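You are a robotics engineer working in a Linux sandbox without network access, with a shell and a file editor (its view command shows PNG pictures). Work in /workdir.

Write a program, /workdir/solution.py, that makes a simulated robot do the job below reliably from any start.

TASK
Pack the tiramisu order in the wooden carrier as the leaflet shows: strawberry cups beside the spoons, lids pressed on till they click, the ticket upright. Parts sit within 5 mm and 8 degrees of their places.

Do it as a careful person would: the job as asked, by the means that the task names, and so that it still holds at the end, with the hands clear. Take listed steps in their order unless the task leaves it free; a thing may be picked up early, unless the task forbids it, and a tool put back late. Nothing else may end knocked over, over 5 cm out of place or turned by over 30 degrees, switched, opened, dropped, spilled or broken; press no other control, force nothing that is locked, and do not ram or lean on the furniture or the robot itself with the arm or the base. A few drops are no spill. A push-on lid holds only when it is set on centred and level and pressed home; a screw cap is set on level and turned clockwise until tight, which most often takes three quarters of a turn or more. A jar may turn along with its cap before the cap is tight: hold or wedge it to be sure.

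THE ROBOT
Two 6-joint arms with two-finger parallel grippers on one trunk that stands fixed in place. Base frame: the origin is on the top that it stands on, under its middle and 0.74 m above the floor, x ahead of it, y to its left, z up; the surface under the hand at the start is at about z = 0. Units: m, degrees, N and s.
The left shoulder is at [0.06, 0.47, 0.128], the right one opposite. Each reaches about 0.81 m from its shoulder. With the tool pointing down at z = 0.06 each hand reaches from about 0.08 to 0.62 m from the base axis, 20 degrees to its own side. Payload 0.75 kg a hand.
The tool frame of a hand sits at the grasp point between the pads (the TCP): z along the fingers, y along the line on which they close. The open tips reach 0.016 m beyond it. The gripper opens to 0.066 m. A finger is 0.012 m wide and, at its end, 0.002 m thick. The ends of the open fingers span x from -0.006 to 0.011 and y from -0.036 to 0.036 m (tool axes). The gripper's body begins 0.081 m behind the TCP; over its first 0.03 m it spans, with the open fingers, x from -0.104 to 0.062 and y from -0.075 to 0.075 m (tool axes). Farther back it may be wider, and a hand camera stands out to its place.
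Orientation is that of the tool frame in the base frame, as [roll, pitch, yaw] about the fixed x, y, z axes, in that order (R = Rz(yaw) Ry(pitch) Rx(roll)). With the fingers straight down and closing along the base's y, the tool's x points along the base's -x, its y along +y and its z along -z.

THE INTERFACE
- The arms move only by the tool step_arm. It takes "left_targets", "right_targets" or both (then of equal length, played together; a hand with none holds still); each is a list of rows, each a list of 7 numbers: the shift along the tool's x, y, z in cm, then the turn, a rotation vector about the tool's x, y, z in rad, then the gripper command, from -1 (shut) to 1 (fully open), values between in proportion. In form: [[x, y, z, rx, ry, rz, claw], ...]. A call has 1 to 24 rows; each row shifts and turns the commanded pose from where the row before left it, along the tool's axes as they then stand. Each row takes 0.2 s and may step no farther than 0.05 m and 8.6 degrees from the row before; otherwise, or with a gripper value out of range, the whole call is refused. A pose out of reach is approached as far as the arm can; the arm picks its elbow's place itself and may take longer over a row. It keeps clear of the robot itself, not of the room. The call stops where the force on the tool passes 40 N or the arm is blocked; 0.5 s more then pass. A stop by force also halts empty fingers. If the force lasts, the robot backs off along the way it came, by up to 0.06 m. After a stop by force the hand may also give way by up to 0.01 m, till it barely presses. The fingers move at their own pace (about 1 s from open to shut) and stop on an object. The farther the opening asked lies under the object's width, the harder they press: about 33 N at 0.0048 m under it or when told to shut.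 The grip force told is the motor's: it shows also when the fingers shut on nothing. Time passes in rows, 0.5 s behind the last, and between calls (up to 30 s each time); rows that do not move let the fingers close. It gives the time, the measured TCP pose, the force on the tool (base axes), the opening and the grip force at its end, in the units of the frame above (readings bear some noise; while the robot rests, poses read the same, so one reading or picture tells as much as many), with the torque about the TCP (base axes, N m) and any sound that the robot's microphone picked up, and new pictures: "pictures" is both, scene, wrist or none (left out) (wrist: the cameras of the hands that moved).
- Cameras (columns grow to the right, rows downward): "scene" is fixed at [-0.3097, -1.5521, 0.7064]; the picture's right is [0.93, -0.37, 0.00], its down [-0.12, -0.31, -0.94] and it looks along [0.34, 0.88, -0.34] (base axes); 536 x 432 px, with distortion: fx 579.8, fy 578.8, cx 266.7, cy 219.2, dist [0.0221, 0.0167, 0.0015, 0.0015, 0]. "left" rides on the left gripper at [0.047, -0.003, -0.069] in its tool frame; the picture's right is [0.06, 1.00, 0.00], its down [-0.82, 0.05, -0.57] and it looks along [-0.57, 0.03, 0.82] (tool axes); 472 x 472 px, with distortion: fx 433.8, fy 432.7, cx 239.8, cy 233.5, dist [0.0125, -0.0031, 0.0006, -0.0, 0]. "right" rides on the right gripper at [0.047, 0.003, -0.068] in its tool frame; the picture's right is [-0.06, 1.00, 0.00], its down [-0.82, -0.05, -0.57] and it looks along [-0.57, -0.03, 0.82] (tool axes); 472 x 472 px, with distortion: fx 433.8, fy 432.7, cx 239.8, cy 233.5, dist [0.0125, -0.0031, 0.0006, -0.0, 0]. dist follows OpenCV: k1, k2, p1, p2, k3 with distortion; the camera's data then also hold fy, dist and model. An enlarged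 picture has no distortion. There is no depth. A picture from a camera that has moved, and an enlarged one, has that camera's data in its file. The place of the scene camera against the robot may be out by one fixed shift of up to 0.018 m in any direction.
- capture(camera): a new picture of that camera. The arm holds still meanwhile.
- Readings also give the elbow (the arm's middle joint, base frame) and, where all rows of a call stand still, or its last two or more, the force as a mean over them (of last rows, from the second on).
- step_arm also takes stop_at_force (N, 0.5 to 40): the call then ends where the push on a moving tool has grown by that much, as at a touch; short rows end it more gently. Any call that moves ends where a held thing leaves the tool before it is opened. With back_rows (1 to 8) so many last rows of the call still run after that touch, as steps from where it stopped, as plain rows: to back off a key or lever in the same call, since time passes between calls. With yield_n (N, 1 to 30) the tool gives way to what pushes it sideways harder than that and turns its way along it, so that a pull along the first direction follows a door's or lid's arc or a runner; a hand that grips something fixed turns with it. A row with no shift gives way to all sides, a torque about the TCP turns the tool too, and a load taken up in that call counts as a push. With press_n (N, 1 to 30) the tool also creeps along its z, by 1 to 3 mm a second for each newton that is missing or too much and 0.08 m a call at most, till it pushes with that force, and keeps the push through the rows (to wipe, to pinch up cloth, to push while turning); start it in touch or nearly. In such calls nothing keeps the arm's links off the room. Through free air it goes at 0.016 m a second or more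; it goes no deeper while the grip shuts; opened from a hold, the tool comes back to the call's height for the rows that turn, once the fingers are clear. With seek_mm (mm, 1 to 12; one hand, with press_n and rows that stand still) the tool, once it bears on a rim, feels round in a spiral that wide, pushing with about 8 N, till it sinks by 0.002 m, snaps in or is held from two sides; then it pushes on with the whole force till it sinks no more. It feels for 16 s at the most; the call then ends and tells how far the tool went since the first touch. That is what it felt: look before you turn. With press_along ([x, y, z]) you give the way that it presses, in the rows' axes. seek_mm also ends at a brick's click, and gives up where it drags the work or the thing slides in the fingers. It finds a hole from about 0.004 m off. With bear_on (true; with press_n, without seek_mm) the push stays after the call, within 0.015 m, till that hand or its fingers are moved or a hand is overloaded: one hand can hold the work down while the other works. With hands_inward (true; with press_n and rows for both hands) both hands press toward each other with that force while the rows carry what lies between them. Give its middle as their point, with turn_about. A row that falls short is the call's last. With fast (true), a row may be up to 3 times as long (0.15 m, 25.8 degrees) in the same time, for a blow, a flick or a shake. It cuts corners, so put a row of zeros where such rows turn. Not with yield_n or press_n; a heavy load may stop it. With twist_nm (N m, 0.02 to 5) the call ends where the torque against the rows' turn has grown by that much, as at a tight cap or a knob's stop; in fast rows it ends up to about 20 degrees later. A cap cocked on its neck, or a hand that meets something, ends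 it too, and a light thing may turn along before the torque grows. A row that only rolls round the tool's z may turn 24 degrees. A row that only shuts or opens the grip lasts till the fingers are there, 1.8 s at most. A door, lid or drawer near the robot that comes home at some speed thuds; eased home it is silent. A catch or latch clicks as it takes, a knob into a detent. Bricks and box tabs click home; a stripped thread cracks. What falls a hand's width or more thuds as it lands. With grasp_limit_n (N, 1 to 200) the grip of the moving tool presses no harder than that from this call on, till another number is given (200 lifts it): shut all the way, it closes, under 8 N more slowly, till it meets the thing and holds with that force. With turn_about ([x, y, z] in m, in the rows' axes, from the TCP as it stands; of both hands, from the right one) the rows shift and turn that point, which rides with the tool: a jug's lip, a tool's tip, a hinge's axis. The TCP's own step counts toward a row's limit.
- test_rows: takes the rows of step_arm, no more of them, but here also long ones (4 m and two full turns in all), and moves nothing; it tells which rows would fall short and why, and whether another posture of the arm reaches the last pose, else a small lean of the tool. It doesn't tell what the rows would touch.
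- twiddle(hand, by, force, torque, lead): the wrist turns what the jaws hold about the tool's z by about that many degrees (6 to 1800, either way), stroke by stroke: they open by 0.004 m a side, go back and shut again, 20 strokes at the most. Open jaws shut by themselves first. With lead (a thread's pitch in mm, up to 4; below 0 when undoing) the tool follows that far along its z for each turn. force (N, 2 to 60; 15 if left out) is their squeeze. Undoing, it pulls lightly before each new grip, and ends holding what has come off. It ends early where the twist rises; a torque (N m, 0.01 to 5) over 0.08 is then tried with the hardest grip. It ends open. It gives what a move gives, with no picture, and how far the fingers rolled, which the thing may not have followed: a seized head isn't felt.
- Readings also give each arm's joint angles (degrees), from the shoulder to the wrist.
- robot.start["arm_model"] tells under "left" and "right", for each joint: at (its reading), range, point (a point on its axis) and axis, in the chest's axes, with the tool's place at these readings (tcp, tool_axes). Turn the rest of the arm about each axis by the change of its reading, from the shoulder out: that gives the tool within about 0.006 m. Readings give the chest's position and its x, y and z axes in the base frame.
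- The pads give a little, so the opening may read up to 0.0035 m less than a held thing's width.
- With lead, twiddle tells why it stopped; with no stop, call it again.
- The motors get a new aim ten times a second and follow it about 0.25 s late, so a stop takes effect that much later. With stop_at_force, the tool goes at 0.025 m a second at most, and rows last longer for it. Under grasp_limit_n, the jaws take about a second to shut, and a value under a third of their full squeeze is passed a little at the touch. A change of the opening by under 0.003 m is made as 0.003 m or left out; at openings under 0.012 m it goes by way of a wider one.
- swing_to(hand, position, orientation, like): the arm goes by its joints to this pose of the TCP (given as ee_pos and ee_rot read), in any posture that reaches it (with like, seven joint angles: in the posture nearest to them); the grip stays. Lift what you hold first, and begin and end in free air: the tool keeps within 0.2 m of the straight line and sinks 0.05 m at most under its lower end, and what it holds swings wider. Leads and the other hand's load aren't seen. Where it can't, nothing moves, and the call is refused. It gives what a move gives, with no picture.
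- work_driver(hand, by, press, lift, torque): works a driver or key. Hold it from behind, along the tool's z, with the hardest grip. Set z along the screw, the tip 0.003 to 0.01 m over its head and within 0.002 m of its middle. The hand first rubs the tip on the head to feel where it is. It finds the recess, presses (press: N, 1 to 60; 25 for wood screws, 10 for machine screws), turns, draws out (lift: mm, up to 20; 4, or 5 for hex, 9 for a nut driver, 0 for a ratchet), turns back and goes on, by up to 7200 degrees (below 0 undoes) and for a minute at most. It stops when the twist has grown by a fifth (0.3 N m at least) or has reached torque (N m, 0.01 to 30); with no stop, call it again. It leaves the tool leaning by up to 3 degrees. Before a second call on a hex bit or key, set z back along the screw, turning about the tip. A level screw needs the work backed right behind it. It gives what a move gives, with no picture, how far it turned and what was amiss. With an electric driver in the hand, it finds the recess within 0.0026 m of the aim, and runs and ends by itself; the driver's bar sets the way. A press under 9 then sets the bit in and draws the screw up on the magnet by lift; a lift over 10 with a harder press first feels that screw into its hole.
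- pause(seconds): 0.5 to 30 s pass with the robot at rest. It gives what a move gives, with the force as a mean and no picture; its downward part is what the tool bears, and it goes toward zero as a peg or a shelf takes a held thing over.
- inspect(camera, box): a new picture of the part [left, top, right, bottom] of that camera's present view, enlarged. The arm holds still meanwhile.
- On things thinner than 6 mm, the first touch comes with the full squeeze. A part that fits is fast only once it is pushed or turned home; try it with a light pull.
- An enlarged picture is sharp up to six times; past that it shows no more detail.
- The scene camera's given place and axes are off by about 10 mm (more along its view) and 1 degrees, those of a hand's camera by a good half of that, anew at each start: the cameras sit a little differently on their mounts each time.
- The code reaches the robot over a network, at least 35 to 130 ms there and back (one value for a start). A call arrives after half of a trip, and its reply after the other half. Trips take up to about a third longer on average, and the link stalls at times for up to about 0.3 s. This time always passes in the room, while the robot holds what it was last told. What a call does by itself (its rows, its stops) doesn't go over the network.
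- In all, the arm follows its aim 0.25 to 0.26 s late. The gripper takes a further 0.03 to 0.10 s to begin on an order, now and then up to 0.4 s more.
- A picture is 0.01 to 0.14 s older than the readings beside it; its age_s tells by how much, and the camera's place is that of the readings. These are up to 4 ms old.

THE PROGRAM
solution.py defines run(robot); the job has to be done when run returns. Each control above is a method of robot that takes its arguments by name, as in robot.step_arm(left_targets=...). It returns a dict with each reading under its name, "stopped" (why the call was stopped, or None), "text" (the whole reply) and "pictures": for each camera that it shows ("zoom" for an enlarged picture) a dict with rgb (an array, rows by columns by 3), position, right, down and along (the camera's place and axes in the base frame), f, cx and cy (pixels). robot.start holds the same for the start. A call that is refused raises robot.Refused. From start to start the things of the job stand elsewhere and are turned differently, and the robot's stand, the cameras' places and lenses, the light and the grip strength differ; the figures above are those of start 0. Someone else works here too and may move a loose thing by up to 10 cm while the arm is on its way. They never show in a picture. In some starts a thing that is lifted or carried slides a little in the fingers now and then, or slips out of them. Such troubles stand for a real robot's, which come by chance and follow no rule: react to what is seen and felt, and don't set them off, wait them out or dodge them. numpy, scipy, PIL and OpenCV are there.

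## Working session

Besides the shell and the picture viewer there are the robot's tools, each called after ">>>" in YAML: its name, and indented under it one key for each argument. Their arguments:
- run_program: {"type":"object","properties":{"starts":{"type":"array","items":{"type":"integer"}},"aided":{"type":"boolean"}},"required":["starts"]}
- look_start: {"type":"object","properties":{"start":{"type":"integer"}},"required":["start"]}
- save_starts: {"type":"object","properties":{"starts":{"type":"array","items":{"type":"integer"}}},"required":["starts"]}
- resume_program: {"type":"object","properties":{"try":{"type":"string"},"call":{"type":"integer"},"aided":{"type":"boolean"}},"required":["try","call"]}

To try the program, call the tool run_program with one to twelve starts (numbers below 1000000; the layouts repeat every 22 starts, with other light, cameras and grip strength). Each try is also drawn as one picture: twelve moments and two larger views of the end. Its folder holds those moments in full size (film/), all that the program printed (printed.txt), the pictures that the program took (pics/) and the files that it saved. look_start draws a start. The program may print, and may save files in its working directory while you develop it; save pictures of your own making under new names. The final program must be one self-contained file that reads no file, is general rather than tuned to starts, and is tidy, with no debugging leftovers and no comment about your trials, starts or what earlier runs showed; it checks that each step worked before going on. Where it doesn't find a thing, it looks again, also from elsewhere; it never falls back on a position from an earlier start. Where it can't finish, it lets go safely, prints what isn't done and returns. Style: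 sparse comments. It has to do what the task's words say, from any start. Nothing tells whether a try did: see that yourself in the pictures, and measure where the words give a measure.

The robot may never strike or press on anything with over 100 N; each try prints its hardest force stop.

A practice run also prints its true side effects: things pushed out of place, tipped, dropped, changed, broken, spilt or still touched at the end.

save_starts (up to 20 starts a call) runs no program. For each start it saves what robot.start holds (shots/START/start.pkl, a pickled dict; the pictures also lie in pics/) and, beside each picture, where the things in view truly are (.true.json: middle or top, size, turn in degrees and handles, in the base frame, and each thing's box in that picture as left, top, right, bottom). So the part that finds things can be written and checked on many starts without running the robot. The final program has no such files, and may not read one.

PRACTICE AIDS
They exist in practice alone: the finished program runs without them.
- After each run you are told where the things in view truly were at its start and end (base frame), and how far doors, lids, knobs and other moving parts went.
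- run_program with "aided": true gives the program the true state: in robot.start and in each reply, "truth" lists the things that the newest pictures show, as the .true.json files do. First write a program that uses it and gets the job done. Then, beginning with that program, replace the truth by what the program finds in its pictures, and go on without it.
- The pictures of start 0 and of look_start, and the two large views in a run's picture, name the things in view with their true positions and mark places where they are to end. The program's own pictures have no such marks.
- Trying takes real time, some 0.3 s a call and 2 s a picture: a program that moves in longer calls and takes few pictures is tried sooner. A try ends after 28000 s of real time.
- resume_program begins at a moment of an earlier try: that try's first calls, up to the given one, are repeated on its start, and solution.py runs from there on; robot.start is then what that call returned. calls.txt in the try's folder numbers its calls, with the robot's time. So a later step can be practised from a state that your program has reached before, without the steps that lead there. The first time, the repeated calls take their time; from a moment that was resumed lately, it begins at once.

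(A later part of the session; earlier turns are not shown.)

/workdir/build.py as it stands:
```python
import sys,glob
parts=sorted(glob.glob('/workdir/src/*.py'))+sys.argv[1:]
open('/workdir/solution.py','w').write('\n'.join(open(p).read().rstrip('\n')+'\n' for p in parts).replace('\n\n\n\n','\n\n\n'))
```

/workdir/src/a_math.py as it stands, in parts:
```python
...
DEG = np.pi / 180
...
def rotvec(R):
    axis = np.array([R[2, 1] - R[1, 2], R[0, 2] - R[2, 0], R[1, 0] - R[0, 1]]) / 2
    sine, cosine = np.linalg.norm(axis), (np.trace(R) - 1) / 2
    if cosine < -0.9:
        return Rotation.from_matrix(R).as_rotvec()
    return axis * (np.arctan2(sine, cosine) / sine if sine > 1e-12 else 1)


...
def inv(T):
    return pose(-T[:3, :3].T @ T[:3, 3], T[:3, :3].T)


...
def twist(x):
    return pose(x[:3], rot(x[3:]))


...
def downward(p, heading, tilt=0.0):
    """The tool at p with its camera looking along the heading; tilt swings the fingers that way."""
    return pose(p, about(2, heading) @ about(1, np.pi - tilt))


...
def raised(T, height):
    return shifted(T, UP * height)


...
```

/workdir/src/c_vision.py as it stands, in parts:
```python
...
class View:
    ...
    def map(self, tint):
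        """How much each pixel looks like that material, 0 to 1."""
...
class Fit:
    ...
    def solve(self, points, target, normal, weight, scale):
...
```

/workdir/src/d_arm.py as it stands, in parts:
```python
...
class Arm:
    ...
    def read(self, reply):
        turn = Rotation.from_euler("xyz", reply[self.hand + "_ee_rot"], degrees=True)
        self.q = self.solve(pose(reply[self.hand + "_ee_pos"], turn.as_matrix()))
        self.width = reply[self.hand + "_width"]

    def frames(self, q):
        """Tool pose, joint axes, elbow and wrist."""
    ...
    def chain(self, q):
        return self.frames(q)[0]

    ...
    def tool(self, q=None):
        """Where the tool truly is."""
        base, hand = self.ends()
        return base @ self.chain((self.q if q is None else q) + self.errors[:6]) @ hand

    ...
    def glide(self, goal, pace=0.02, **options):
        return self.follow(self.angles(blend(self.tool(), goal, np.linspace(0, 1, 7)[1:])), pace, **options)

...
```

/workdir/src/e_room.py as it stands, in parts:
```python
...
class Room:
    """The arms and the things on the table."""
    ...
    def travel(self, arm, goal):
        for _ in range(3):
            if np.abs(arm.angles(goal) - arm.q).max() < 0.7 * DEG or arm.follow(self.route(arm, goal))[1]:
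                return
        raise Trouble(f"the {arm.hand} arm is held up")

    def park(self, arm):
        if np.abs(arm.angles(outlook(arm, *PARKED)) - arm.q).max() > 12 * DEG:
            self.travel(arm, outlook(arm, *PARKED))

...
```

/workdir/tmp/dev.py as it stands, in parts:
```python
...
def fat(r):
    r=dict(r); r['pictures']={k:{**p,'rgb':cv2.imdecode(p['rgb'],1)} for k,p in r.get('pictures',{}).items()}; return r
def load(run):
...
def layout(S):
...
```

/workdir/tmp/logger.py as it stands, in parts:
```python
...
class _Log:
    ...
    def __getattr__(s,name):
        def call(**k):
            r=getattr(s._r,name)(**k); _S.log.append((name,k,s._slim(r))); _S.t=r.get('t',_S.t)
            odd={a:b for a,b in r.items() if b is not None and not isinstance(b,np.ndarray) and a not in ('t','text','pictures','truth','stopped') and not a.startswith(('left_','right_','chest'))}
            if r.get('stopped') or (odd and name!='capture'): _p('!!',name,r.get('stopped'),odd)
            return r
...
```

```bash
cd /workdir && cat runs/014_start0/out.txt | head -120; wc -l solution.py
```

```text
   0     0 survey 
   1     3 !! step_arm None {"right joints allow a turn about the tool's z of": [170.0, -170.0]}
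   2     6 !! step_arm None {"left joints allow a turn about the tool's z of": [170.0, -170.0]}
   4     9 !! step_arm None {"left joints allow a turn about the tool's z of": [170.0, -170.0]}
   6    11 !! step_arm None {"left joints allow a turn about the tool's z of": [170.0, -170.0]}
   8    14 !! step_arm None {"left joints allow a turn about the tool's z of": [170.0, -170.0]}
  10    17 !! step_arm None {"left joints allow a turn about the tool's z of": [170.0, -170.0]}
  12    20 !! step_arm None {"left joints allow a turn about the tool's z of": [170.0, -170.0]}
  14    24 !! step_arm None {"right joints allow a turn about the tool's z of": [170.0, -170.0]}
  16    27 !! step_arm None {"right joints allow a turn about the tool's z of": [170.0, -170.0]}
  18    29 !! step_arm None {"right joints allow a turn about the tool's z of": [170.0, -170.0]}
  20    32 !! step_arm None {"right joints allow a turn about the tool's z of": [170.0, -170.0]}
  22    35 !! step_arm None {"right joints allow a turn about the tool's z of": [170.0, -170.0]}
  24    38 !! step_arm None {"right joints allow a turn about the tool's z of": [170.0, -170.0]}
  26    51 !! step_arm None {"right joints allow a turn about the tool's z of": [260.0, -80.0]}
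  28    54 !! step_arm None {"right joints allow a turn about the tool's z of": [110.0, -240.0]}
  30    58 !! step_arm None {"right joints allow a turn about the tool's z of": [90.0, -250.0]}
  32    62 !! step_arm None {"right joints allow a turn about the tool's z of": [250.0, -90.0]}
  34    66 !! step_arm None {"right joints allow a turn about the tool's z of": [170.0, -170.0]}
  36    70 !! step_arm None {"right joints allow a turn about the tool's z of": [170.0, -170.0]}
  37    75 !! step_arm None {"left joints allow a turn about the tool's z of": [50.0, -290.0]}
  39    81 !! step_arm None {"left joints allow a turn about the tool's z of": [280.0, -70.0]}
  40    82 !! step_arm None {"left joints allow a turn about the tool's z of": [280.0, -60.0]}
  42    86 !! step_arm None {"left joints allow a turn about the tool's z of": [100.0, -240.0]}
  44    89 !! step_arm None {"left joints allow a turn about the tool's z of": [240.0, -100.0]}
  46    94 !! step_arm None {"left joints allow a turn about the tool's z of": [110.0, -230.0]}
  48    98 !! step_arm None {"left joints allow a turn about the tool's z of": [170.0, -170.0]}
  48    98 carrier [0.3 0.1] -89.38591155868828 []
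  48    98 plan  ice pack 
  48    98   plan left tilt 0 cost 0.19
  48    98 pick  left ice pack 
  49   103 !! step_arm None {"left joints allow a turn about the tool's z of": [170.0, -170.0]}
  50   107 !! step_arm None {"left joints allow a turn about the tool's z of": [220.0, -120.0]}
  51   107    fit#139 l ice pa OK 1.00 69 [ 1.5 -0.7  0.7 -0.0  0.0 -0.3] tru [-2.5  3.0  0.7] y-180 t0
  52   108 !! step_arm None {"left joints allow a turn about the tool's z of": [220.0, -120.0]}
  53   110 !! step_arm None {"left joints allow a turn about the tool's z of": [220.0, -120.0]}
  54   110 !! step_arm None {"left joints allow a turn about the tool's z of": [220.0, -120.0]}
  54   110    settle True 2 [-0.5  6.1 -5.0] -> [-0.1  0.2  0.1  0.1  0.0 -0.0]
  55   112 !! step_arm None {"left joints allow a turn about the tool's z of": [220.0, -120.0]}
  55   112    settle True 0 [ 0.7 -0.3 -0.7] -> [ 0.7 -0.3 -0.7  0.1  0.1  0.1]
  56   114 !! step_arm None {"left joints allow a turn about the tool's z of": [220.0, -120.0]}
  56   114    shut 35.5 F 19.0
  57   116 !! step_arm None {"left joints allow a turn about the tool's z of": [220.0, -120.0]}
  58   116    fit#140 l ice pa OK 1.00 53 [ 0.7 -0.0 -0.2  0.0  0.4  0.0] tru [-2.5  3.6  0.4] y-179 t0
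  58   116 place  left 
  59   121 !! step_arm None {"right joints allow a turn about the tool's z of": [250.0, -90.0]}
  60   126 !! step_arm None {"left joints allow a turn about the tool's z of": [140.0, -200.0]}
  61   128 !! step_arm None {"left joints allow a turn about the tool's z of": [140.0, -200.0]}
  62   128    fit#141 l ice pa OK 0.83 45 [-0.7  0.1 -0.1  0.0 -0.4 -0.1] tru [-1.3  1.9  0.4] y-180 t2
  62   128    fit#142 l carrie BAD 1.00 22 [-0.1  0.1  0.0  0.1 -0.0 -0.0] tru [-1.2  1.6  0.0] y1 t0
  63   128    fit#143 r carrie OK 0.90 255 [ 0.3 -0.1 -0.3  0.0 -0.0 -0.0] tru [-1.4  1.3 -0.3] y1 t0
  63   128    fit#144 r ice pa OK 0.96 88 [ 0.3  0.1  0.0 -0.0  0.0  0.1] tru [-1.4  1.3  0.1] y-180 t2
  63   128 lower left  
  64   130 !! step_arm None {"left joints allow a turn about the tool's z of": [140.0, -210.0]}
  65   131 !! step_arm None {"left joints allow a turn about the tool's z of": [140.0, -210.0]}
  66   132 !! step_arm None {"left joints allow a turn about the tool's z of": [140.0, -210.0]}
  67   133 !! step_arm None {"left joints allow a turn about the tool's z of": [140.0, -200.0]}
  68   134 !! step_arm None {"left joints allow a turn about the tool's z of": [140.0, -200.0]}
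  69   135 !! step_arm None {"left joints allow a turn about the tool's z of": [140.0, -200.0]}
  70   136 !! step_arm None {"left joints allow a turn about the tool's z of": [140.0, -210.0]}
  70   136    settle True 6 [-1.0 -1.8 -0.7] -> [ 0.1 -0.6  1.3 -0.1 -0.2 -0.2]
  71   138 !! step_arm None {"left joints allow a turn about the tool's z of": [140.0, -210.0]}
  71   138    glide [-2.0  1.7 -8.3  0.4  0.4  0.2] [-0.3 -1.6 11.6]
  72   139 !! step_arm None {"left joints allow a turn about the tool's z of": [140.0, -210.0]}
  72   139    glide [-1.3 -1.2  4.5 -0.6  0.0  0.2] [-1.7  2.4 -8.2]
  72   139   lower -> False
  73   139    fit#145 l ice pa OK 0.67 36 [-0.3 -0.1 -0.0  0.0  0.3 -0.1] tru [-1.3  1.8  0.5] y-180 t1
  73   139    fit#146 l carrie BAD 0.00 0 [ 0.1  0.0  0.2 -0.0 -0.0 -0.0] tru [-1.3  1.4  0.2] y1 t0
  74   139    fit#147 r carrie OK 0.92 253 [ 0.4 -0.3 -0.3  0.0 -0.0 -0.0] tru [-1.6  1.2 -0.3] y1 t0
  74   139    fit#148 r ice pa OK 0.83 53 [ 0.1  0.1  0.1 -0.0  0.1  0.0] tru [-1.4  1.4  0.2] y-180 t1
  74   139 lower left  
  75   141 !! step_arm None {"left joints allow a turn about the tool's z of": [140.0, -200.0]}
  75   141    settle True 0 [0.1 0.4 0.8] -> [ 0.1  0.4  0.8 -0.6 -0.1  0.3]
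  76   143 !! step_arm None {"left joints allow a turn about the tool's z of": [140.0, -200.0]}
  76   143    glide [-0.3  0.3 -3.2  0.2  0.3 -0.3] [ 1.7 -4.4  3.2]
  76   143   lower -> True
  76   143 release left
  77   144 !! step_arm None {"left joints allow a turn about the tool's z of": [140.0, -200.0]}
  78   146 !! step_arm None {"left joints allow a turn about the tool's z of": [140.0, -200.0]}
  80   146 plan  pot holder 
  80   146   plan left tilt 0 cost 0.01
  81   151 !! step_arm None {"right joints allow a turn about the tool's z of": [170.0, -170.0]}
  81   151 pick  left pot holder 
  82   152 !! step_arm None {"left joints allow a turn about the tool's z of": [140.0, -200.0]}
  83   156 !! step_arm None {"left joints allow a turn about the tool's z of": [190.0, -150.0]}
  84   156    fit#149 l pot ho OK 0.97 140 [-1.6  0.1  0.9  0.0 -0.1 -0.1] tru [-1.3  2.4  0.9] y-0 t0
  85   158 !! step_arm None {"left joints allow a turn about the tool's z of": [190.0, -150.0]}
  86   159 !! step_arm None {"left joints allow a turn about the tool's z of": [200.0, -150.0]}
  87   160 !! step_arm None {"left joints allow a turn about the tool's z of": [200.0, -150.0]}
  87   160    settle True 2 [ -1.3  -0.5 -11.5] -> [ 1.5  0.0  0.7 -0.0 -0.1  0.0]
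  88   162 !! step_arm None {"left joints allow a turn about the tool's z of": [200.0, -150.0]}
  89   163 !! step_arm None {"left joints allow a turn about the tool's z of": [200.0, -150.0]}
  89   163    settle True 1 [ 0.3  1.2 -2.6] -> [0.8 0.5 0.3 0.1 0.0 0.1]
  90   164 !! step_arm None {"left joints allow a turn about the tool's z of": [200.0, -150.0]}
  90   164    shut 2.9 F 33.5
  91   166 !! step_arm None {"left joints allow a turn about the tool's z of": [190.0, -150.0]}
  92   166    fit#150 l pot ho OK 0.89 68 [0.3 0.1 0.2 0.1 0.1 0.1] tru [-1.9  1.9  1.0] y0 t0
  92   166 place  left 
  93   170 !! step_arm None {"right joints allow a turn about the tool's z of": [170.0, -170.0]}
  94   174 !! step_arm None {"left joints allow a turn about the tool's z of": [140.0, -200.0]}
  95   174    fit#151 l pot ho OK 0.82 60 [-0.1 -0.1 -0.3 -0.1  0.2 -0.0] tru [-1.5  1.6  0.6] y0 t1
  95   174    fit#152 l carrie BAD 0.00 0 [ 0.0  0.0  0.0 -0.0 -0.0  0.0] tru [-1.3  1.6  0.0] y1 t0
  96   174    fit#153 r carrie OK 0.87 167 [-0.0 -0.5  0.6 -0.0  0.1  0.0] tru [-1.8  1.5  0.5] y1 t0
  96   174    fit#154 r pot ho OK 0.81 207 [-0.6  0.4 -0.1  0.1  0.0 -0.1] tru [-2.4  0.9  1.0] y0 t1
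  96   174 lower left  
  97   175 !! step_arm None {"left joints allow a turn about the tool's z of": [140.0, -200.0]}
  98   176 !! step_arm None {"left joints allow a turn about the tool's z of": [140.0, -200.0]}
  99   177 !! step_arm None {"left joints allow a turn about the tool's z of": [140.0, -200.0]}
 100   178 !! step_arm None {"left joints allow a turn about the tool's z of": [140.0, -200.0]}
 101   179 !! step_arm None {"left joints allow a turn about the tool's z of": [140.0, -200.0]}
 102   180 !! step_arm None {"left joints allow a turn about the tool's z of": [140.0, -200.0]}
 103   181 !! step_arm None {"left joints allow a turn about the tool's z of": [140.0, -200.0]}
 104   182 !! step_arm None {"left joints allow a turn about the tool's z of": [140.0, -200.0]}
 104   182    settle True 7 [ 0.7 -1.7  3.8] -> [-0.3  0.0 -0.8  0.1  0.1 -0.0]
 105   184 !! step_arm None {"left joints allow a turn about the tool's z of": [140.0, -200.0]}
 105   184    glide [-1.0  1.3 -6.5  0.6  0.3  0.0] [ 1.7 -2.8  6.8]
 106   186 !! step_arm None {"left joints allow a turn about the tool's z of": [140.0, -200.0]}
 106   186    glide [-0.9 -1.1  1.8 -0.3  0.1 -0.0] [-1.4  2.6 -7.7]
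 106   186   lower -> False
 107   186    fit#155 l pot ho OK 0.82 66 [ 0.9 -0.8  0.2 -0.5 -0.5  0.1] tru [-1.0  2.1  0.4] y-0 t1
1419 solution.py
```

```bash
cd /workdir && sed -i "s/not a.startswith(('left_','right_','chest'))/not a.startswith(('left_','right_','chest','left joints','right joints'))/" tmp/logger.py && grep -v "joints allow" runs/014_start0/out.txt | sed -n '42,100p' | cut -c1-150; python3 tmp/fv.py 014_start0 141+142 143+144 151 153+154 c79 c114
```

```text
  96   174    fit#154 r pot ho OK 0.81 207 [-0.6  0.4 -0.1  0.1  0.0 -0.1] tru [-2.4  0.9  1.0] y0 t1
  96   174 lower left  
 104   182    settle True 7 [ 0.7 -1.7  3.8] -> [-0.3  0.0 -0.8  0.1  0.1 -0.0]
 105   184    glide [-1.0  1.3 -6.5  0.6  0.3  0.0] [ 1.7 -2.8  6.8]
 106   186    glide [-0.9 -1.1  1.8 -0.3  0.1 -0.0] [-1.4  2.6 -7.7]
 106   186   lower -> False
 107   186    fit#155 l pot ho OK 0.82 66 [ 0.9 -0.8  0.2 -0.5 -0.5  0.1] tru [-1.0  2.1  0.4] y-0 t1
 107   186    fit#156 l carrie BAD 0.80 12 [-0.0  0.2  0.0  0.0 -0.0  0.0] tru [-1.1  1.6  0.0] y1 t0
 108   186    fit#157 r carrie OK 0.96 219 [-0.2 -0.3  0.3  0.0  0.1  0.0] tru [-1.6  1.8  0.3] y1 t0
 108   186    fit#158 r pot ho OK 0.82 215 [-0.5  0.3 -0.1  0.1  0.1 -0.1] tru [-1.6  1.7  0.6] y-0 t1
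 108   186 lower left  
 117   195    settle False 8 [-1.5 -0.4 -1.8] -> [ 0.4  0.0  0.1  0.1 -0.1  0.2]
 118   197    glide [ 0.0  0.9 -2.0  0.3  0.0 -0.2] [ 1.8 -2.5  4.5]
 118   197   lower -> True
 118   197 release left
 122   201 plan  strawberry cup 
 122   201   plan right tilt 16 cost 0.07
 123   205 pick  right strawberry cup 
 126   208    fit#159 r strawb OK 0.97 66 [-0.1 -0.3 -0.0 -0.0  0.1  0.0] tru [ 0.0  1.5 -0.0] y148 t0
 128   210    settle True 1 [-0.4  0.2 -7.1] -> [-0.6  0.3 -1.1 -0.0 -0.0  0.3]
 130   213    settle True 1 [ 0.1 -0.7 -2.2] -> [ 0.4 -0.1  0.5  0.3 -0.3 -0.2]
 131   215    shut 48.0 F 8.5
 133   217    fit#160 r strawb OK 0.85 55 [ 1.8  1.8 -1.3  0.8 -0.6 -0.0] tru [ 1.7  2.2 -1.7] y148 t0
 133   217 place  right 
 136   225    fit#161 r strawb OK 0.84 54 [-0.2  0.1  0.0  0.1  0.2  0.0] tru [ 0.1  1.4 -0.6] y147 t1
 136   225    fit#162 r carrie BAD 1.00 10 [ 0.2 -0.4 -0.2 -0.0  0.0 -0.0] tru [-1.6  1.4 -0.2] y1 t0
 137   225    fit#163 l carrie OK 0.99 144 [-0.9  0.1  0.1  0.0 -0.0 -0.0] tru [-1.2  2.5  0.1] y1 t0
 137   225    fit#164 l strawb BAD 0.41 13 [-0.3 -0.2  1.1  0.1  0.0 -0.0] tru [-0.2  2.3  0.6] y147 t1
 137   225 lower right  
 139   228    settle True 1 [ 2.1  2.6 10.9] -> [-0.4  1.0  1.4  0.2  0.1  0.2]
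 140   230    glide [-1.3  0.3 -5.7 -0.4  0.0  0.3] [3.0 7.5 3.7]
 141   231    glide [-2.0 -0.1 -4.1 -0.2  0.2  0.3] [ -8.1 -17.8  -4.9]
 141   231   lower -> False
 142   231    fit#165 r strawb OK 0.78 50 [ 0.6  0.2 -0.1  0.2 -0.5 -0.0] tru [ 0.4  1.9 -1.0] y147 t1
 142   231    fit#166 r carrie BAD 1.00 9 [ 0.1 -0.3 -0.2 -0.0  0.0 -0.0] tru [-1.6  1.5 -0.2] y1 t0
 143   231    fit#167 l carrie OK 0.99 147 [-0.6 -0.1  0.2 -0.0 -0.0 -0.0] tru [-1.4  2.1  0.2] y1 t0
 143   231    fit#168 l strawb BAD 0.49 17 [-0.3 -0.4  1.5 -0.0  0.0 -0.0] tru [-0.2  2.3  0.6] y147 t1
 143   231 lower right  
 145   234    settle True 1 [-0.8 -0.8 -4.1] -> [-0.2  0.0  0.6 -0.2  0.0  0.0]
 146   236    glide [ 1.5 -0.3 -2.6 -0.3 -0.0  0.0] [4.9 8.1 3.9]
 147   238    glide [-0.3 -1.7 -8.8 -0.6  0.3  0.2] [0.5 3.4 5.0]
 147   238   lower -> True
 147   238 release right
 151   241 plan  strawberry cup 
 151   241   plan right tilt 0 cost 0.01
 152   247 pick  right strawberry cup 
 155   251    fit#169 r strawb BAD 0.00 0 [ 0.0  0.0  0.0  0.0 -0.0  0.0] tru [69.1 -7.9  0.0] y-67 t0
 155   251 pick TROUBLE the strawberry cup isn't where it was
Traceback (most recent call last):
  File "solution.py", line 1415, in run
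    try: _run(r)
         ~~~~^^^
  File "solution.py", line 1346, in run
    pick(room, arm, thing, grasp)
    ~~~~^^^^^^^^^^^^^^^^^^^^^^^^^
  File "solution.py", line 1402, in g
    try: r=f(*a,**k)
           ~^^^^^^^^
  File "solution.py", line 1262, in pick
141 ice pack 0.83 45 [-0.65  0.06 -0.07  0.05 -0.41 -0.07] [0.78 0.21 0.21 0.71 0.32 0.08]
142 carrier 1.00 22 [-0.07  0.15  0.01  0.06 -0.01 -0.03] [0.82 0.51 0.74 0.21 0.27 0.24]
143 carrier 0.90 255 [ 0.29 -0.12 -0.27  0.04 -0.01 -0.05] [0.17 0.08 0.12 0.07 0.06 0.06]
144 ice pack 0.96 88 [ 0.33  0.12  0.03 -0.02  0.04  0.12] [0.86 0.22 0.35 0.62 0.17 0.14]
151 pot holder 0.82 60 [-0.06 -0.12 -0.25 -0.11  0.19 -0.  ] [0.14 0.08 0.32 0.09 0.35 0.09]
153 carrier 0.87 167 [-0.03 -0.53  0.57 -0.02  0.13  0.03] [0.24 0.2  0.41 0.13 0.16 0.09]
154 pot holder 0.81 207 [-0.56  0.44 -0.13  0.09  0.04 -0.06] [0.4  0.24 0.34 0.13 0.13 0.12]Traceback (most recent call last):
  File "/workdir/tmp/fv.py", line 16, in <module>
    if n[0]=='c': ims.append(cv2.resize(list(fat(L[int(n[1:])][2])['pictures'].values())[0]['rgb'],(944,944),interpolation=cv2.INTER_CUBIC)); continue
                                        ~~~~~~~~~~~~~~~~~~~~~~~~~~~~~~~~~~~~~~~~~~~~~~~~^^^
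IndexError: list index out of range
```

View /workdir/tmp/m.png

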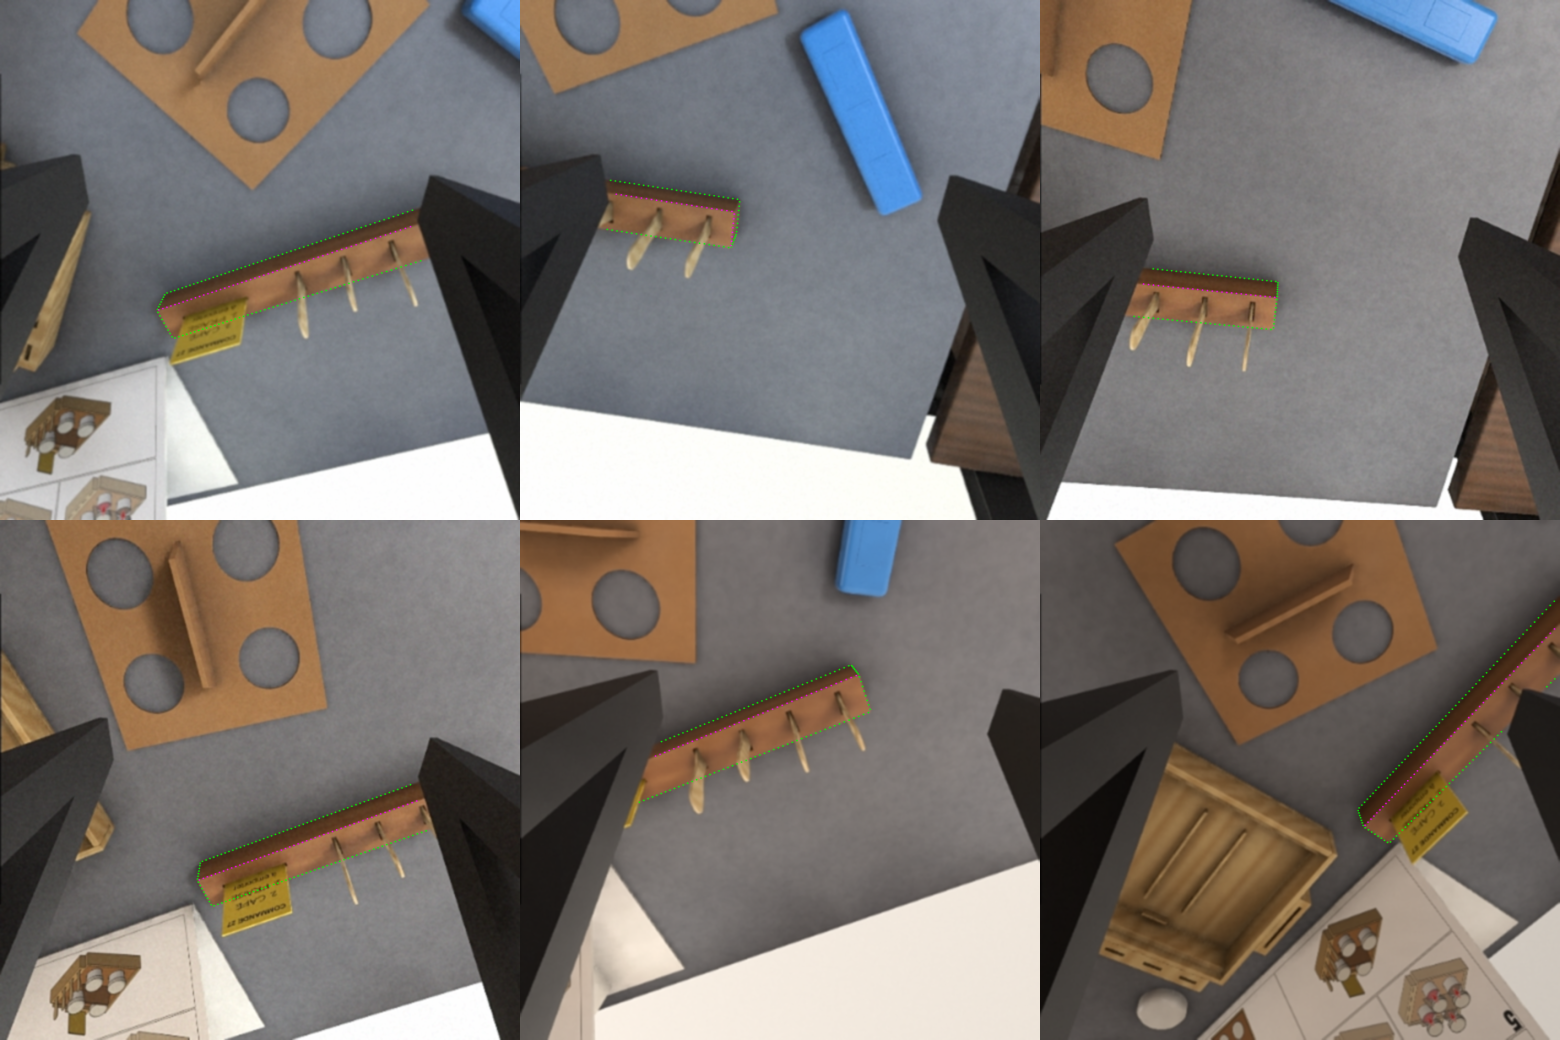

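```bash
cd /workdir && python3 tmp/fv.py 014_start0 141+142 143+144 151 153+154 161+162 163+164 >/dev/null && echo ok
```

```text
ok
```

View /workdir/tmp/m.png

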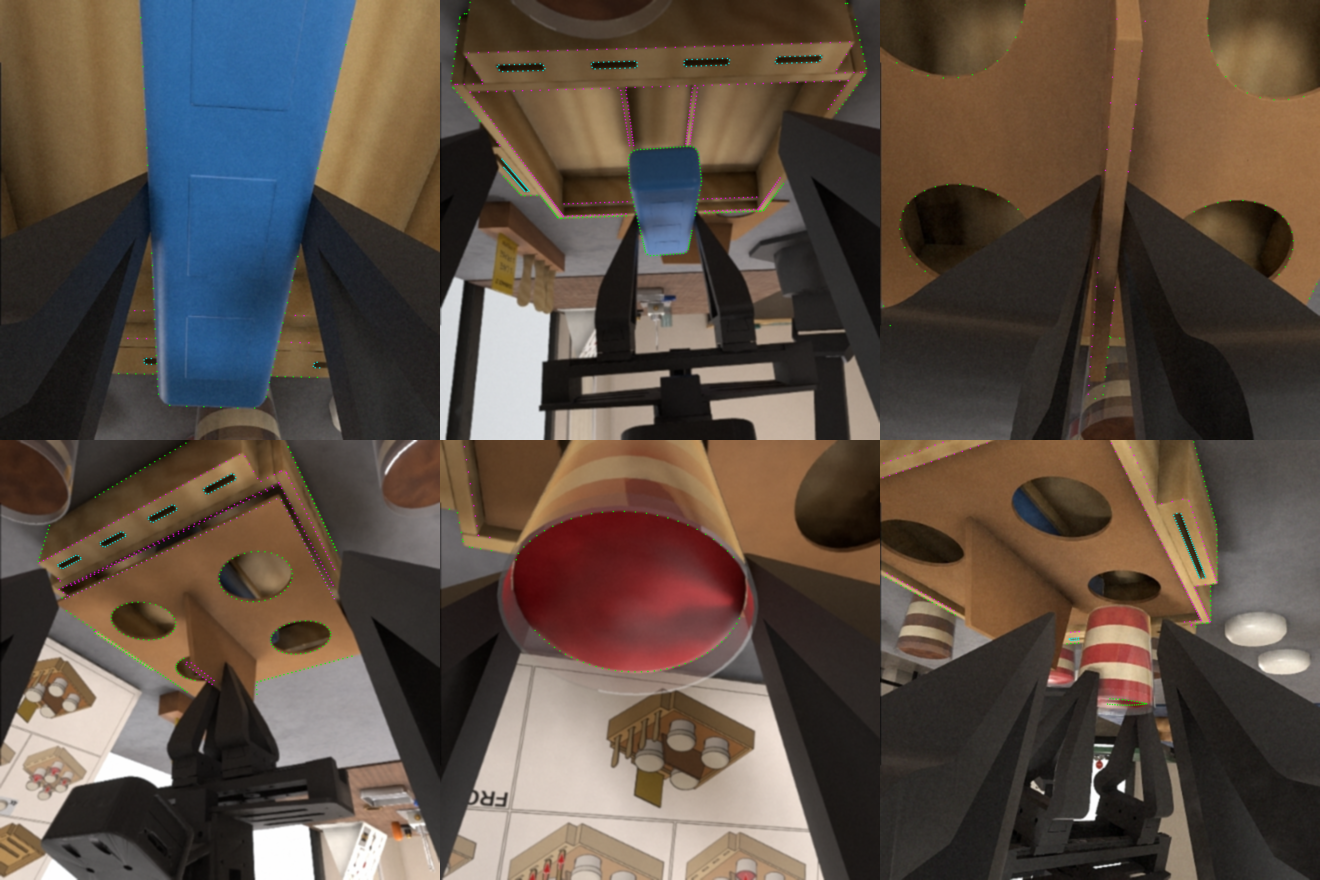

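```bash
cd /workdir && cat > tmp/x3.py <<'E'
import pickle
def run(robot):
    R=Room(robot); rec=[]
    R.park(R.right); a=R.left
    _send=a.send
    def send(c,**k):
        q0,c0=a.q.copy(),a.command.copy(); r=_send(c,**k); rec.append((tag,c0,a.command.copy(),q0,a.q.copy())); return r
    a.send=send
    for p,h,t in (((.30,.08,.16),-90,0),((.30,-.02,.16),-60,30)):
        T=downward(p,h*DEG,t*DEG); tag='go'; R.travel(a,raised(T,.03))
        for rep in range(3):
            tag='up'; a.glide(raised(T,.03)); tag='down'; a.glide(T)
            tag='step'
            for k in range(10): a.send([a.solve(raised(a.chain(a.command),-.002))]*2)
            tag='zero'
            for k in range(2): a.send([a.command]*2)
            tag='long'; a.send([a.solve(raised(a.chain(a.command),-.003*k)) for k in (1,2,3,4,4)])
    pickle.dump(rec,open('rec.pkl','wb'))
E
python3 build.py tmp/x3.py tmp/logger.py
```

```text
(no output)
```

>>> run_program:
  starts: [0]

```text
start 0: the program ran to its end; ended at 108 s after 93 calls; force stops 0; side effects: none; picture: runs/015_start0/film.png
truly, at the start (base frame, m): wooden dessert carrier middle [0.331, 0.049, 0.02], turned -90.0 degrees; ice pack middle [0.249, 0.537, 0.012], turned -105.0 degrees; card pot holder middle [0.279, 0.31, 0.029], turned 170.0 degrees; coffee tiramisu cup middle [0.163, -0.015, 0.03], turned 14.0 degrees; strawberry tiramisu cup middle [0.238, -0.121, 0.03], turned 66.0 degrees; coffee tiramisu cup middle [0.345, -0.115, 0.03], turned -39.0 degrees; strawberry tiramisu cup middle [0.335, -0.212, 0.03], turned -148.0 degrees; wooden dessert spoon middle [0.502, 0.465, 0.053], turned -90.0 degrees; wooden dessert spoon middle [0.502, 0.425, 0.053], turned -90.0 degrees; wooden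 dessert spoon middle [0.497, 0.385, 0.053], turned -90.0 degrees; wooden dessert spoon middle [0.502, 0.345, 0.053], turned -90.0 degrees; order ticket middle [0.501, 0.265, 0.049], turned -90.0 degrees; domed lid middle [0.193, -0.303, 0.008], turned 133.0 degrees; domed lid middle [0.433, -0.426, 0.008], turned -30.0 degrees; domed lid middle [0.444, -0.147, 0.008], turned -82.0 degrees; domed lid middle [0.469, -0.259, 0.008], turned -108.0 degrees
truly, at the end (base frame, m): wooden dessert carrier middle [0.331, 0.049, 0.02], turned -90.0 degrees; ice pack middle [0.249, 0.537, 0.012], turned -105.0 degrees; card pot holder middle [0.279, 0.31, 0.029], turned 170.0 degrees; coffee tiramisu cup middle [0.163, -0.015, 0.03], turned 14.0 degrees; strawberry tiramisu cup middle [0.238, -0.121, 0.03], turned 66.0 degrees; coffee tiramisu cup middle [0.345, -0.115, 0.03], turned -39.0 degrees; strawberry tiramisu cup middle [0.335, -0.212, 0.03], turned -148.0 degrees; wooden dessert spoon middle [0.502, 0.345, 0.053], turned -90.0 degrees; order ticket middle [0.501, 0.265, 0.049], turned -90.0 degrees; domed lid middle [0.193, -0.303, 0.008], turned 133.0 degrees; domed lid middle [0.433, -0.426, 0.008], turned -30.0 degrees; domed lid middle [0.444, -0.147, 0.008], turned -82.0 degrees; domed lid middle [0.469, -0.259, 0.008], turned -108.0 degrees; leaflet middle [0.62, -0.022, 0.133], turned -90.0 degrees; bread tray middle [0.255, -0.81, 0.015], turned -90.0 degrees
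```

```bash
cd /workdir && cat > tmp/t14.py <<'E'
exec(open('/workdir/tmp/dev.py').read())
R=layout(0); a=R.left
rec=pickle.load(open(sorted(glob.glob('/workdir/runs/*/rec.pkl'))[-1],'rb'))
for k,(tag,c0,c1,q0,q1) in enumerate(rec):
    if k<31 or 46<k<62: print('%-5s'%tag,'dc',(c1-c0)/DEG,'dq',(q1-q0)/DEG,'lag',(c1-q1)/DEG,'xyz',(a.chain(q1)-a.chain(q0))[:3,3]*1e3)
E
python3 tmp/t14.py | sed 's/  */ /g'
```

```text
go dc [ -5.09 -7.7 22.57 -0.12 -16.06 85.17] dq [ -4.98 -6.52 22.43 -0.06 -15.92 85.01] lag [-0.11 -1.21 0.24 -0.05 -0.22 0.06] xyz [-43.8 -8. -62.5]
up dc [ 0.01 -0.56 -0.66 0.03 -0.1 -0.39] dq [-0.07 -0.39 -0.51 0.11 0.13 0.03] lag [-0.03 -1.38 0.09 -0.14 -0.45 -0.36] xyz [ 0.3 -0.9 5.8]
down dc [ 0.24 1.44 6.31 -0.09 -5.8 -0.12] dq [ 0.12 -0.16 5.94 -0.1 -5.95 -0.28] lag [ 0.09 0.22 0.46 -0.12 -0.29 -0.2 ] xyz [ -0.3 1.6 -29.8]
step dc [ 0. 0.05 0.31 -0. -0.36 0. ] dq [ 0.02 -0.04 0.44 -0. -0.4 0.02] lag [ 0.07 0.3 0.33 -0.12 -0.25 -0.21] xyz [-0.1 0.4 -2. ]
step dc [ 0. 0.05 0.31 -0. -0.36 0. ] dq [-0.01 0.08 0.43 0. -0.51 -0.01] lag [ 0.08 0.27 0.21 -0.12 -0.09 -0.21] xyz [-0. -0.1 -2.9]
step dc [ 0. 0.05 0.31 -0. -0.36 0. ] dq [ 0.01 -0.07 0.24 -0.02 -0.39 0.01] lag [ 0.07 0.39 0.27 -0.1 -0.06 -0.22] xyz [ 0.2 -0.3 -0.7]
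step dc [ 0. 0.05 0.3 -0. -0.36 0. ] dq [ 0.02 0.08 -0.11 -0.03 0.16 0.03] lag [ 0.05 0.36 0.69 -0.07 -0.58 -0.24] xyz [-0. 0.1 -0.1]
step dc [ 0. 0.06 0.3 -0. -0.36 0. ] dq [ 0.01 -0.03 0.51 -0. -0.48 0.01] lag [ 0.04 0.45 0.48 -0.07 -0.45 -0.25] xyz [-0.2 0.4 -2.4]
step dc [-0. 0.06 0.3 -0. -0.35 0. ] dq [-0.02 -0.03 0.6 0.05 -0.49 -0.13] lag [ 0.06 0.53 0.17 -0.12 -0.32 -0.12] xyz [-0.4 0.7 -2.9]
step dc [ 0. 0.06 0.29 -0. -0.35 0. ] dq [ 0. 0.03 -0.01 -0. -0.02 0. ] lag [ 0.06 0.56 0.48 -0.12 -0.65 -0.12] xyz [ 0.1 -0.1 -0.2]
step dc [ 0. 0.06 0.29 -0. -0.35 0. ] dq [ 0.04 0.02 0.37 -0.05 -0.48 0.05] lag [ 0.02 0.6 0.39 -0.07 -0.53 -0.17] xyz [ 0.2 0. -2.1]
step dc [ 0. 0.07 0.29 -0. -0.35 0. ] dq [ 0. 0.03 0.1 -0.02 -0.35 0.01] lag [ 0.01 0.64 0.58 -0.05 -0.53 -0.18] xyz [ 0.4 -0.7 -0.7]
step dc [ 0. 0.07 0.28 -0. -0.35 0. ] dq [-0.01 0.05 0.33 0. -0.38 -0.01] lag [ 0.02 0.66 0.54 -0.05 -0.51 -0.17] xyz [-0.1 0. -2.1]
zero dc [0. 0. 0. 0. 0. 0.] dq [-0. -0.02 0.1 0. -0.09 -0. ] lag [ 0.03 0.67 0.44 -0.05 -0.42 -0.17] xyz [-0.1 0.1 -0.4]
zero dc [0. 0. 0. 0. 0. 0.] dq [-0.03 -0. 0.01 0. -0. -0.03] lag [ 0.05 0.68 0.43 -0.05 -0.42 -0.14] xyz [-0.2 -0.1 0. ]
long dc [ 0. 0.45 1.63 -0. -2.08 0.01] dq [ 0.04 0.63 1.14 -0.05 -1.86 0.06] lag [ 0.01 0.5 0.92 0. -0.65 -0.19] xyz [ 1. -1.3 -10.9]
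up dc [ -0.24 -2.33 -10.71 0.16 11.6 0.45] dq [-0.36 -0.88 -9.27 0.23 10.72 0.12] lag [ 0.13 -0.95 -0.51 -0.07 0.24 0.14] xyz [-2.3 -0.2 55.3]
down dc [ 0.48 1.74 5.49 -0.25 -5.52 0.04] dq [ 0.28 0.04 4.43 -0.07 -4.78 -0.03] lag [ 0.33 0.74 0.56 -0.24 -0.5 0.21] xyz [ 1.8 0.8 -23.5]
step dc [ 0. 0.04 0.31 -0. -0.36 0. ] dq [ 0.02 0.17 0.14 0.05 -0.23 0.02] lag [ 0.31 0.62 0.73 -0.29 -0.64 0.19] xyz [ 0.5 -0.1 -2.1]
step dc [ 0. 0.05 0.31 -0. -0.36 0. ] dq [ 0.1 0.06 0.68 0. -0.74 -0. ] lag [ 0.21 0.61 0.36 -0.29 -0.26 0.2 ] xyz [ 0.6 0.5 -4. ]
step dc [ 0. 0.05 0.31 -0. -0.36 0. ] dq [ 0.01 0.05 0.27 -0. -0.32 0.01] lag [ 0.2 0.61 0.4 -0.29 -0.3 0.19] xyz [ 0.1 -0. -1.8]
step dc [ 0. 0.05 0.3 -0. -0.36 0. ] dq [ 0.01 -0.01 0.37 0.03 -0.51 0.01] lag [ 0.19 0.67 0.33 -0.32 -0.15 0.18] xyz [ 0.3 -0.1 -1.9]
step dc [ 0. 0.05 0.3 -0. -0.36 0. ] dq [ 0.01 0.01 0.26 -0.05 -0.35 0.02] lag [ 0.18 0.72 0.37 -0.27 -0.15 0.17] xyz [-0. -0.2 -1.4]
step dc [ 0. 0.06 0.3 -0. -0.35 0. ] dq [ 0. -0. 0.52 0.02 -0.3 0. ] lag [ 0.18 0.77 0.15 -0.29 -0.21 0.17] xyz [-0.5 1. -2.7]
step dc [ 0. 0.06 0.29 -0. -0.35 0. ] dq [ 0.02 0.02 0.24 -0.05 -0.34 -0.07] lag [ 0.16 0.81 0.21 -0.24 -0.22 0.24] xyz [ 0.1 -0.2 -1.4]
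step dc [ 0. 0.06 0.29 -0. -0.35 0. ] dq [-0.03 0.03 0.22 0. -0.25 -0.03] lag [ 0.18 0.84 0.28 -0.24 -0.32 0.27] xyz [-0.2 -0.1 -1.4]
step dc [ 0. 0.06 0.29 -0. -0.35 0. ] dq [ 0. -0. 0.39 0.03 -0.52 -0.01] lag [ 0.18 0.91 0.18 -0.27 -0.15 0.28] xyz [ 0.2 -0.1 -2. ]
step dc [ 0. 0.07 0.28 -0. -0.35 0. ] dq [ 0.02 0.05 0.48 -0.03 -0.4 0.03] lag [ 0.16 0.92 -0.02 -0.24 -0.1 0.25] xyz [-0.3 0.6 -2.9]
zero dc [0. 0. 0. 0. 0. 0.] dq [ 0. 0.02 0.07 0. -0.09 -0. ] lag [ 0.16 0.91 -0.1 -0.24 -0.02 0.25] xyz [ 0. -0. -0.5]
zero dc [0. 0. 0. 0. 0. 0.] dq [-0.01 0.04 -0.02 0. -0.02 -0.01] lag [ 0.17 0.87 -0.07 -0.24 0. 0.27] xyz [ 0. -0.2 -0.2]
long dc [ 0. 0.45 1.64 -0. -2.08 0.01] dq [-0. 0.21 1.6 0.03 -1.94 -0.01] lag [ 0.18 1.11 -0.04 -0.28 -0.14 0.28] xyz [ 0. 0.2 -9.9]
up dc [-0.2 -0.66 -0.6 0.19 0.34 -0.43] dq [-0.17 -0.51 0.12 0.31 -0.39 -0.15] lag [-0.21 -1.37 -0.54 -0.05 0.02 -0.56] xyz [-0.6 -0.6 4.7]
down dc [-0.03 2.08 4.65 0.11 -5.07 -0.65] dq [-0.42 0.04 3.63 0.78 -4.51 -1.63] lag [ 0.18 0.68 0.48 -0.72 -0.53 0.43] xyz [ -2.3 -1. -17.5]
step dc [ 0. 0.08 0.27 0.02 -0.35 -0.03] dq [-0.12 0.02 0.64 0.1 -0.55 -0.2 ] lag [ 0.29 0.74 0.11 -0.81 -0.33 0.6 ] xyz [-1.2 0.4 -3.6]
step dc [ 0. 0.08 0.27 0.02 -0.35 -0.03] dq [ 0. 0.01 0.09 -0.05 -0.21 0.11] lag [ 0.29 0.81 0.28 -0.74 -0.47 0.46] xyz [ 0. -0.3 -0.4]
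step dc [ 0. 0.08 0.26 0.02 -0.35 -0.03] dq [ 0.01 0.12 0.18 0.01 -0.31 -0.01] lag [ 0.28 0.77 0.36 -0.74 -0.51 0.45] xyz [ 0.2 -0.2 -1.9]
step dc [ 0. 0.09 0.26 0.02 -0.35 -0.03] dq [-0. 0.03 0.31 0.02 -0.34 -0.03] lag [ 0.28 0.83 0.31 -0.74 -0.52 0.45] xyz [-0.1 0.2 -1.8]
step dc [ 0. 0.09 0.26 0.02 -0.34 -0.03] dq [-0.01 -0.01 0.38 0.05 -0.47 -0.06] lag [ 0.29 0.92 0.19 -0.77 -0.39 0.49] xyz [-0.1 0.1 -1.7]
step dc [ 0. 0.09 0.25 0.02 -0.34 -0.03] dq [-0.01 0.15 0.05 0. -0.1 -0.02] lag [ 0.3 0.86 0.39 -0.75 -0.64 0.48] xyz [ 0. -0.2 -1.6]
step dc [ 0. 0.09 0.25 0.02 -0.34 -0.03] dq [ 0.03 0.09 0.29 0. -0.38 0. ] lag [ 0.27 0.87 0.35 -0.74 -0.6 0.45] xyz [ 0.2 0.1 -2.2]
step dc [ 0. 0.1 0.25 0.02 -0.34 -0.03] dq [-0.04 0.13 0.29 0.08 -0.51 -0.11] lag [ 0.31 0.83 0.31 -0.8 -0.43 0.53] xyz [-0.1 -0.5 -2.3]
step dc [ 0. 0.1 0.24 0.02 -0.34 -0.03] dq [ 0.01 0.01 0.37 0.02 -0.39 -0.02] lag [ 0.3 0.91 0.19 -0.8 -0.38 0.53] xyz [-0.1 0.4 -2. ]
step dc [ 0. 0.1 0.24 0.02 -0.34 -0.03] dq [-0.01 0.09 0.29 0.04 -0.38 -0.05] lag [ 0.31 0.92 0.14 -0.81 -0.34 0.56] xyz [-0.1 -0. -2.2]
zero dc [0. 0. 0. 0. 0. 0.] dq [ 0.01 0.04 -0.04 -0.03 0.1 0.03] lag [ 0.3 0.88 0.18 -0.79 -0.44 0.53] xyz [ 0. 0.1 -0.3]
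zero dc [0. 0. 0. 0. 0. 0.] dq [-0.01 0. 0.04 0.01 -0.04 -0.02] lag [ 0.31 0.87 0.15 -0.8 -0.4 0.55] xyz [-0.1 -0. -0.2]
long dc [ 0. 0.64 1.39 0.12 -2.03 -0.17] dq [-0.03 0.66 1.16 0.18 -1.91 -0.24] lag [ 0.34 0.86 0.38 -0.85 -0.52 0.62] xyz [ 0.2 -0.9 -10.8]
```

```bash
cd /workdir && cat > tmp/t15.py <<'E'
exec(open('/workdir/tmp/dev.py').read())
from scipy.optimize import least_squares
for run in ['013_start0','013_start1','013_start3','013_start6','013_start17','014_start0']:
    L=pickle.load(open(f'/workdir/runs/{run}/log.pkl','rb'))
    class Rb: start=fat(L[0][2])
    R=Room(Rb)
    for a in R.arms:
        T0=a.chain(a.q); T=T0.copy(); rows=[]; qp=a.q.copy()
        for n,k,r in L[1:]:
            if n=='step_arm' and a.hand+'_targets' in k:
                cs=[a.solve(T)]
                for row in k[a.hand+'_targets']: T=T@twist(np.r_[np.array(row[:3])/100,row[3:6]]); cs.append(a.solve(T))
                a.read(r); cs=np.array(cs)
                if len(cs)>4:
                    d=cs[-1]-cs[-5]; mono=np.abs(np.diff(cs[-5:],axis=0)).sum(0)<np.abs(d)*1.05
                    way=np.sign(d)*(np.abs(d)>np.array([.6,2.5,1.2,.6,.8,.6])*DEG)*mono
                    rows.append((T.copy(),a.q.copy(),way))
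        Ts,Q,Wy=map(np.array,zip(*rows)); tool,ax,el,wr=a.frames(Q)
        rad=lambda p:np.hypot(*(p-a.shoulder)[:,:2].T)
        tau=np.zeros_like(Q); tau[:,1]=rad(wr); tau[:,2]=rad(wr)-rad(el); tau[:,4]=rad(tool[:,:3,3])-rad(wr)
        def res(x):
            lag=(a.solve(T0@twist(x[:6]/U)@inv(T0)@Ts)-Q)/DEG
            m=np.r_[0,x[6:8],0,x[8],0]*tau+Wy*(x[9:15]+np.r_[0,x[15:17],0,0,0]*(np.abs(tau)-[0,.4,.2,0,0,0]))
            return np.r_[((lag-m)*(Wy!=0)/[.1,.2,.2,.1,.15,.1]).ravel(),x[:6]/[5,5,5,1,1,1],x[15:17]/3]
        s=least_squares(res,np.zeros(17),loss='soft_l1'); x=s.x
        e=(s.fun[:Q.size].reshape(-1,6)*[.1,.2,.2,.1,.15,.1]); 
        print(run[4:],a.hand[0],len(Q),'off',x[:6].round(1),'g',x[6:9].round(1),'F',x[9:15],'dF',x[15:17].round(1),'rms',np.sqrt((e**2).sum(0)/(Wy!=0).sum(0)),'R0',(rotvec(downward((0,0,0),0)[:3,:3].T@T0[:3,:3])/DEG).round(1))
E
python3 tmp/t15.py | sed 's/  */ /g'
```

```text
start0 l 23 off [ 0.9 1.3 -8.4 0.9 -0.7 -0.1] g [-2.4 -1.2 -0.2] F [0.22 0.85 0.33 0.17 0.22 0.31] dF [1.7 1.3] rms [0.24 0.26 0.32 0.17 0.18 0.36] R0 [-0.6 0.4 0. ]
start0 r 20 off [ 1.1 -1.4 -6.7 -0.5 -1. 0.1] g [-3.6 -0.6 -3.6] F [0.17 1.09 0.42 0.17 0.11 0.24] dF [3. 0.7] rms [0.22 0.12 0.26 0.14 0.2 0.21] R0 [ 0.4 0.4 -0.1]
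start1 l 23 off [ 0.9 1.7 -9.9 1.1 -0.9 -0.2] g [-2.7 -1.4 -0.4] F [0.12 0.91 0.45 0.11 0.31 0.22] dF [3.2 0.9] rms [0.2 0.14 0.2 0.12 0.12 0.18] R0 [-0.7 0.5 0.1]
start1 r 20 off [ 0.5 -1.2 -6.5 -0.5 -0.7 0.1] g [-2.7 -1.8 0.8] F [0.19 1.12 0.34 0.22 0.36 0.34] dF [1.8 3.1] rms [0.23 0.15 0.15 0.16 0.21 0.23] R0 [ 0.4 0.5 -0.1]
start3 l 23 off [ 1.4 0.4 -4.8 -0.1 -0.8 -0.2] g [-2.3 -1.8 1.9] F [0.18 1.06 0.35 0.13 0.42 0.36] dF [3.4 2.9] rms [0.24 0.34 0.54 0.21 0.25 0.32] R0 [-0. 0.7 0. ]
start3 r 16 off [ 0.3 -1.4 -3.5 0.2 -0.8 0.2] g [-3.2 -0.8 2.1] F [0.18 0.94 0.56 0.2 0.38 0.26] dF [3.3 0.9] rms [0.26 0.1 0.3 0.23 0.16 0.42] R0 [ 0.1 0.3 -0. ]
start6 l 23 off [ 1.8 1.3 -12.1 1.2 -0.7 -0. ] g [-2.9 -0.9 -2. ] F [0.24 1.09 0.51 0.22 0.2 0.2 ] dF [1.9 0.8] rms [0.14 0.18 0.11 0.2 0.16 0.27] R0 [-0.7 0.4 0. ]
start6 r 19 off [ 0.8 -1.5 -4. -0.5 -0.6 -0.1] g [-2.2 -1.1 -1.9] F [0.15 0.88 0.36 0.12 0.25 0.16] dF [1.5 2. ] rms [0.19 0.22 0.22 0.13 0.04 0.16] R0 [0.4 0.3 0.1]
start17 l 22 off [-0.9 -0.1 -6. -0.6 -0.9 0.1] g [-2.3 -0.9 -2.3] F [0.14 1.05 0.53 0.17 0.27 0.07] dF [1.9 1.6] rms [0.26 0.27 0.35 0.2 0.34 0.28] R0 [ 0.9 2. -0.1]
start17 r 18 off [ 1.1 0.1 -2.9 -0.3 -0.4 -0. ] g [-2.8 -0.3 1.9] F [0.24 0.93 0.43 0.19 0.58 0.23] dF [4.4 0.9] rms [0.22 0.05 0.38 0.11 0.33 0.28] R0 [ 0.4 0.4 -0.1]
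start0 l 34 off [ 1.2 2. -10. 1.1 -0.8 0.1] g [-2.9 -1.6 -0.2] F [0.11 1.02 0.5 0.15 0.25 0.3 ] dF [ 1.3 -0.9] rms [0.14 0.25 0.44 0.15 0.29 0.24] R0 [-0.6 0.4 0. ]
start0 r 28 off [-0.2 -0.4 -5.9 -0.3 -0.9 0.1] g [-2. -1.4 0.8] F [0.1 0.98 0.43 0.21 0.18 0.18] dF [ 2.1 -1.3] rms [0.14 0.37 0.47 0.16 0.36 0.13] R0 [ 0.4 0.4 -0.1]
```

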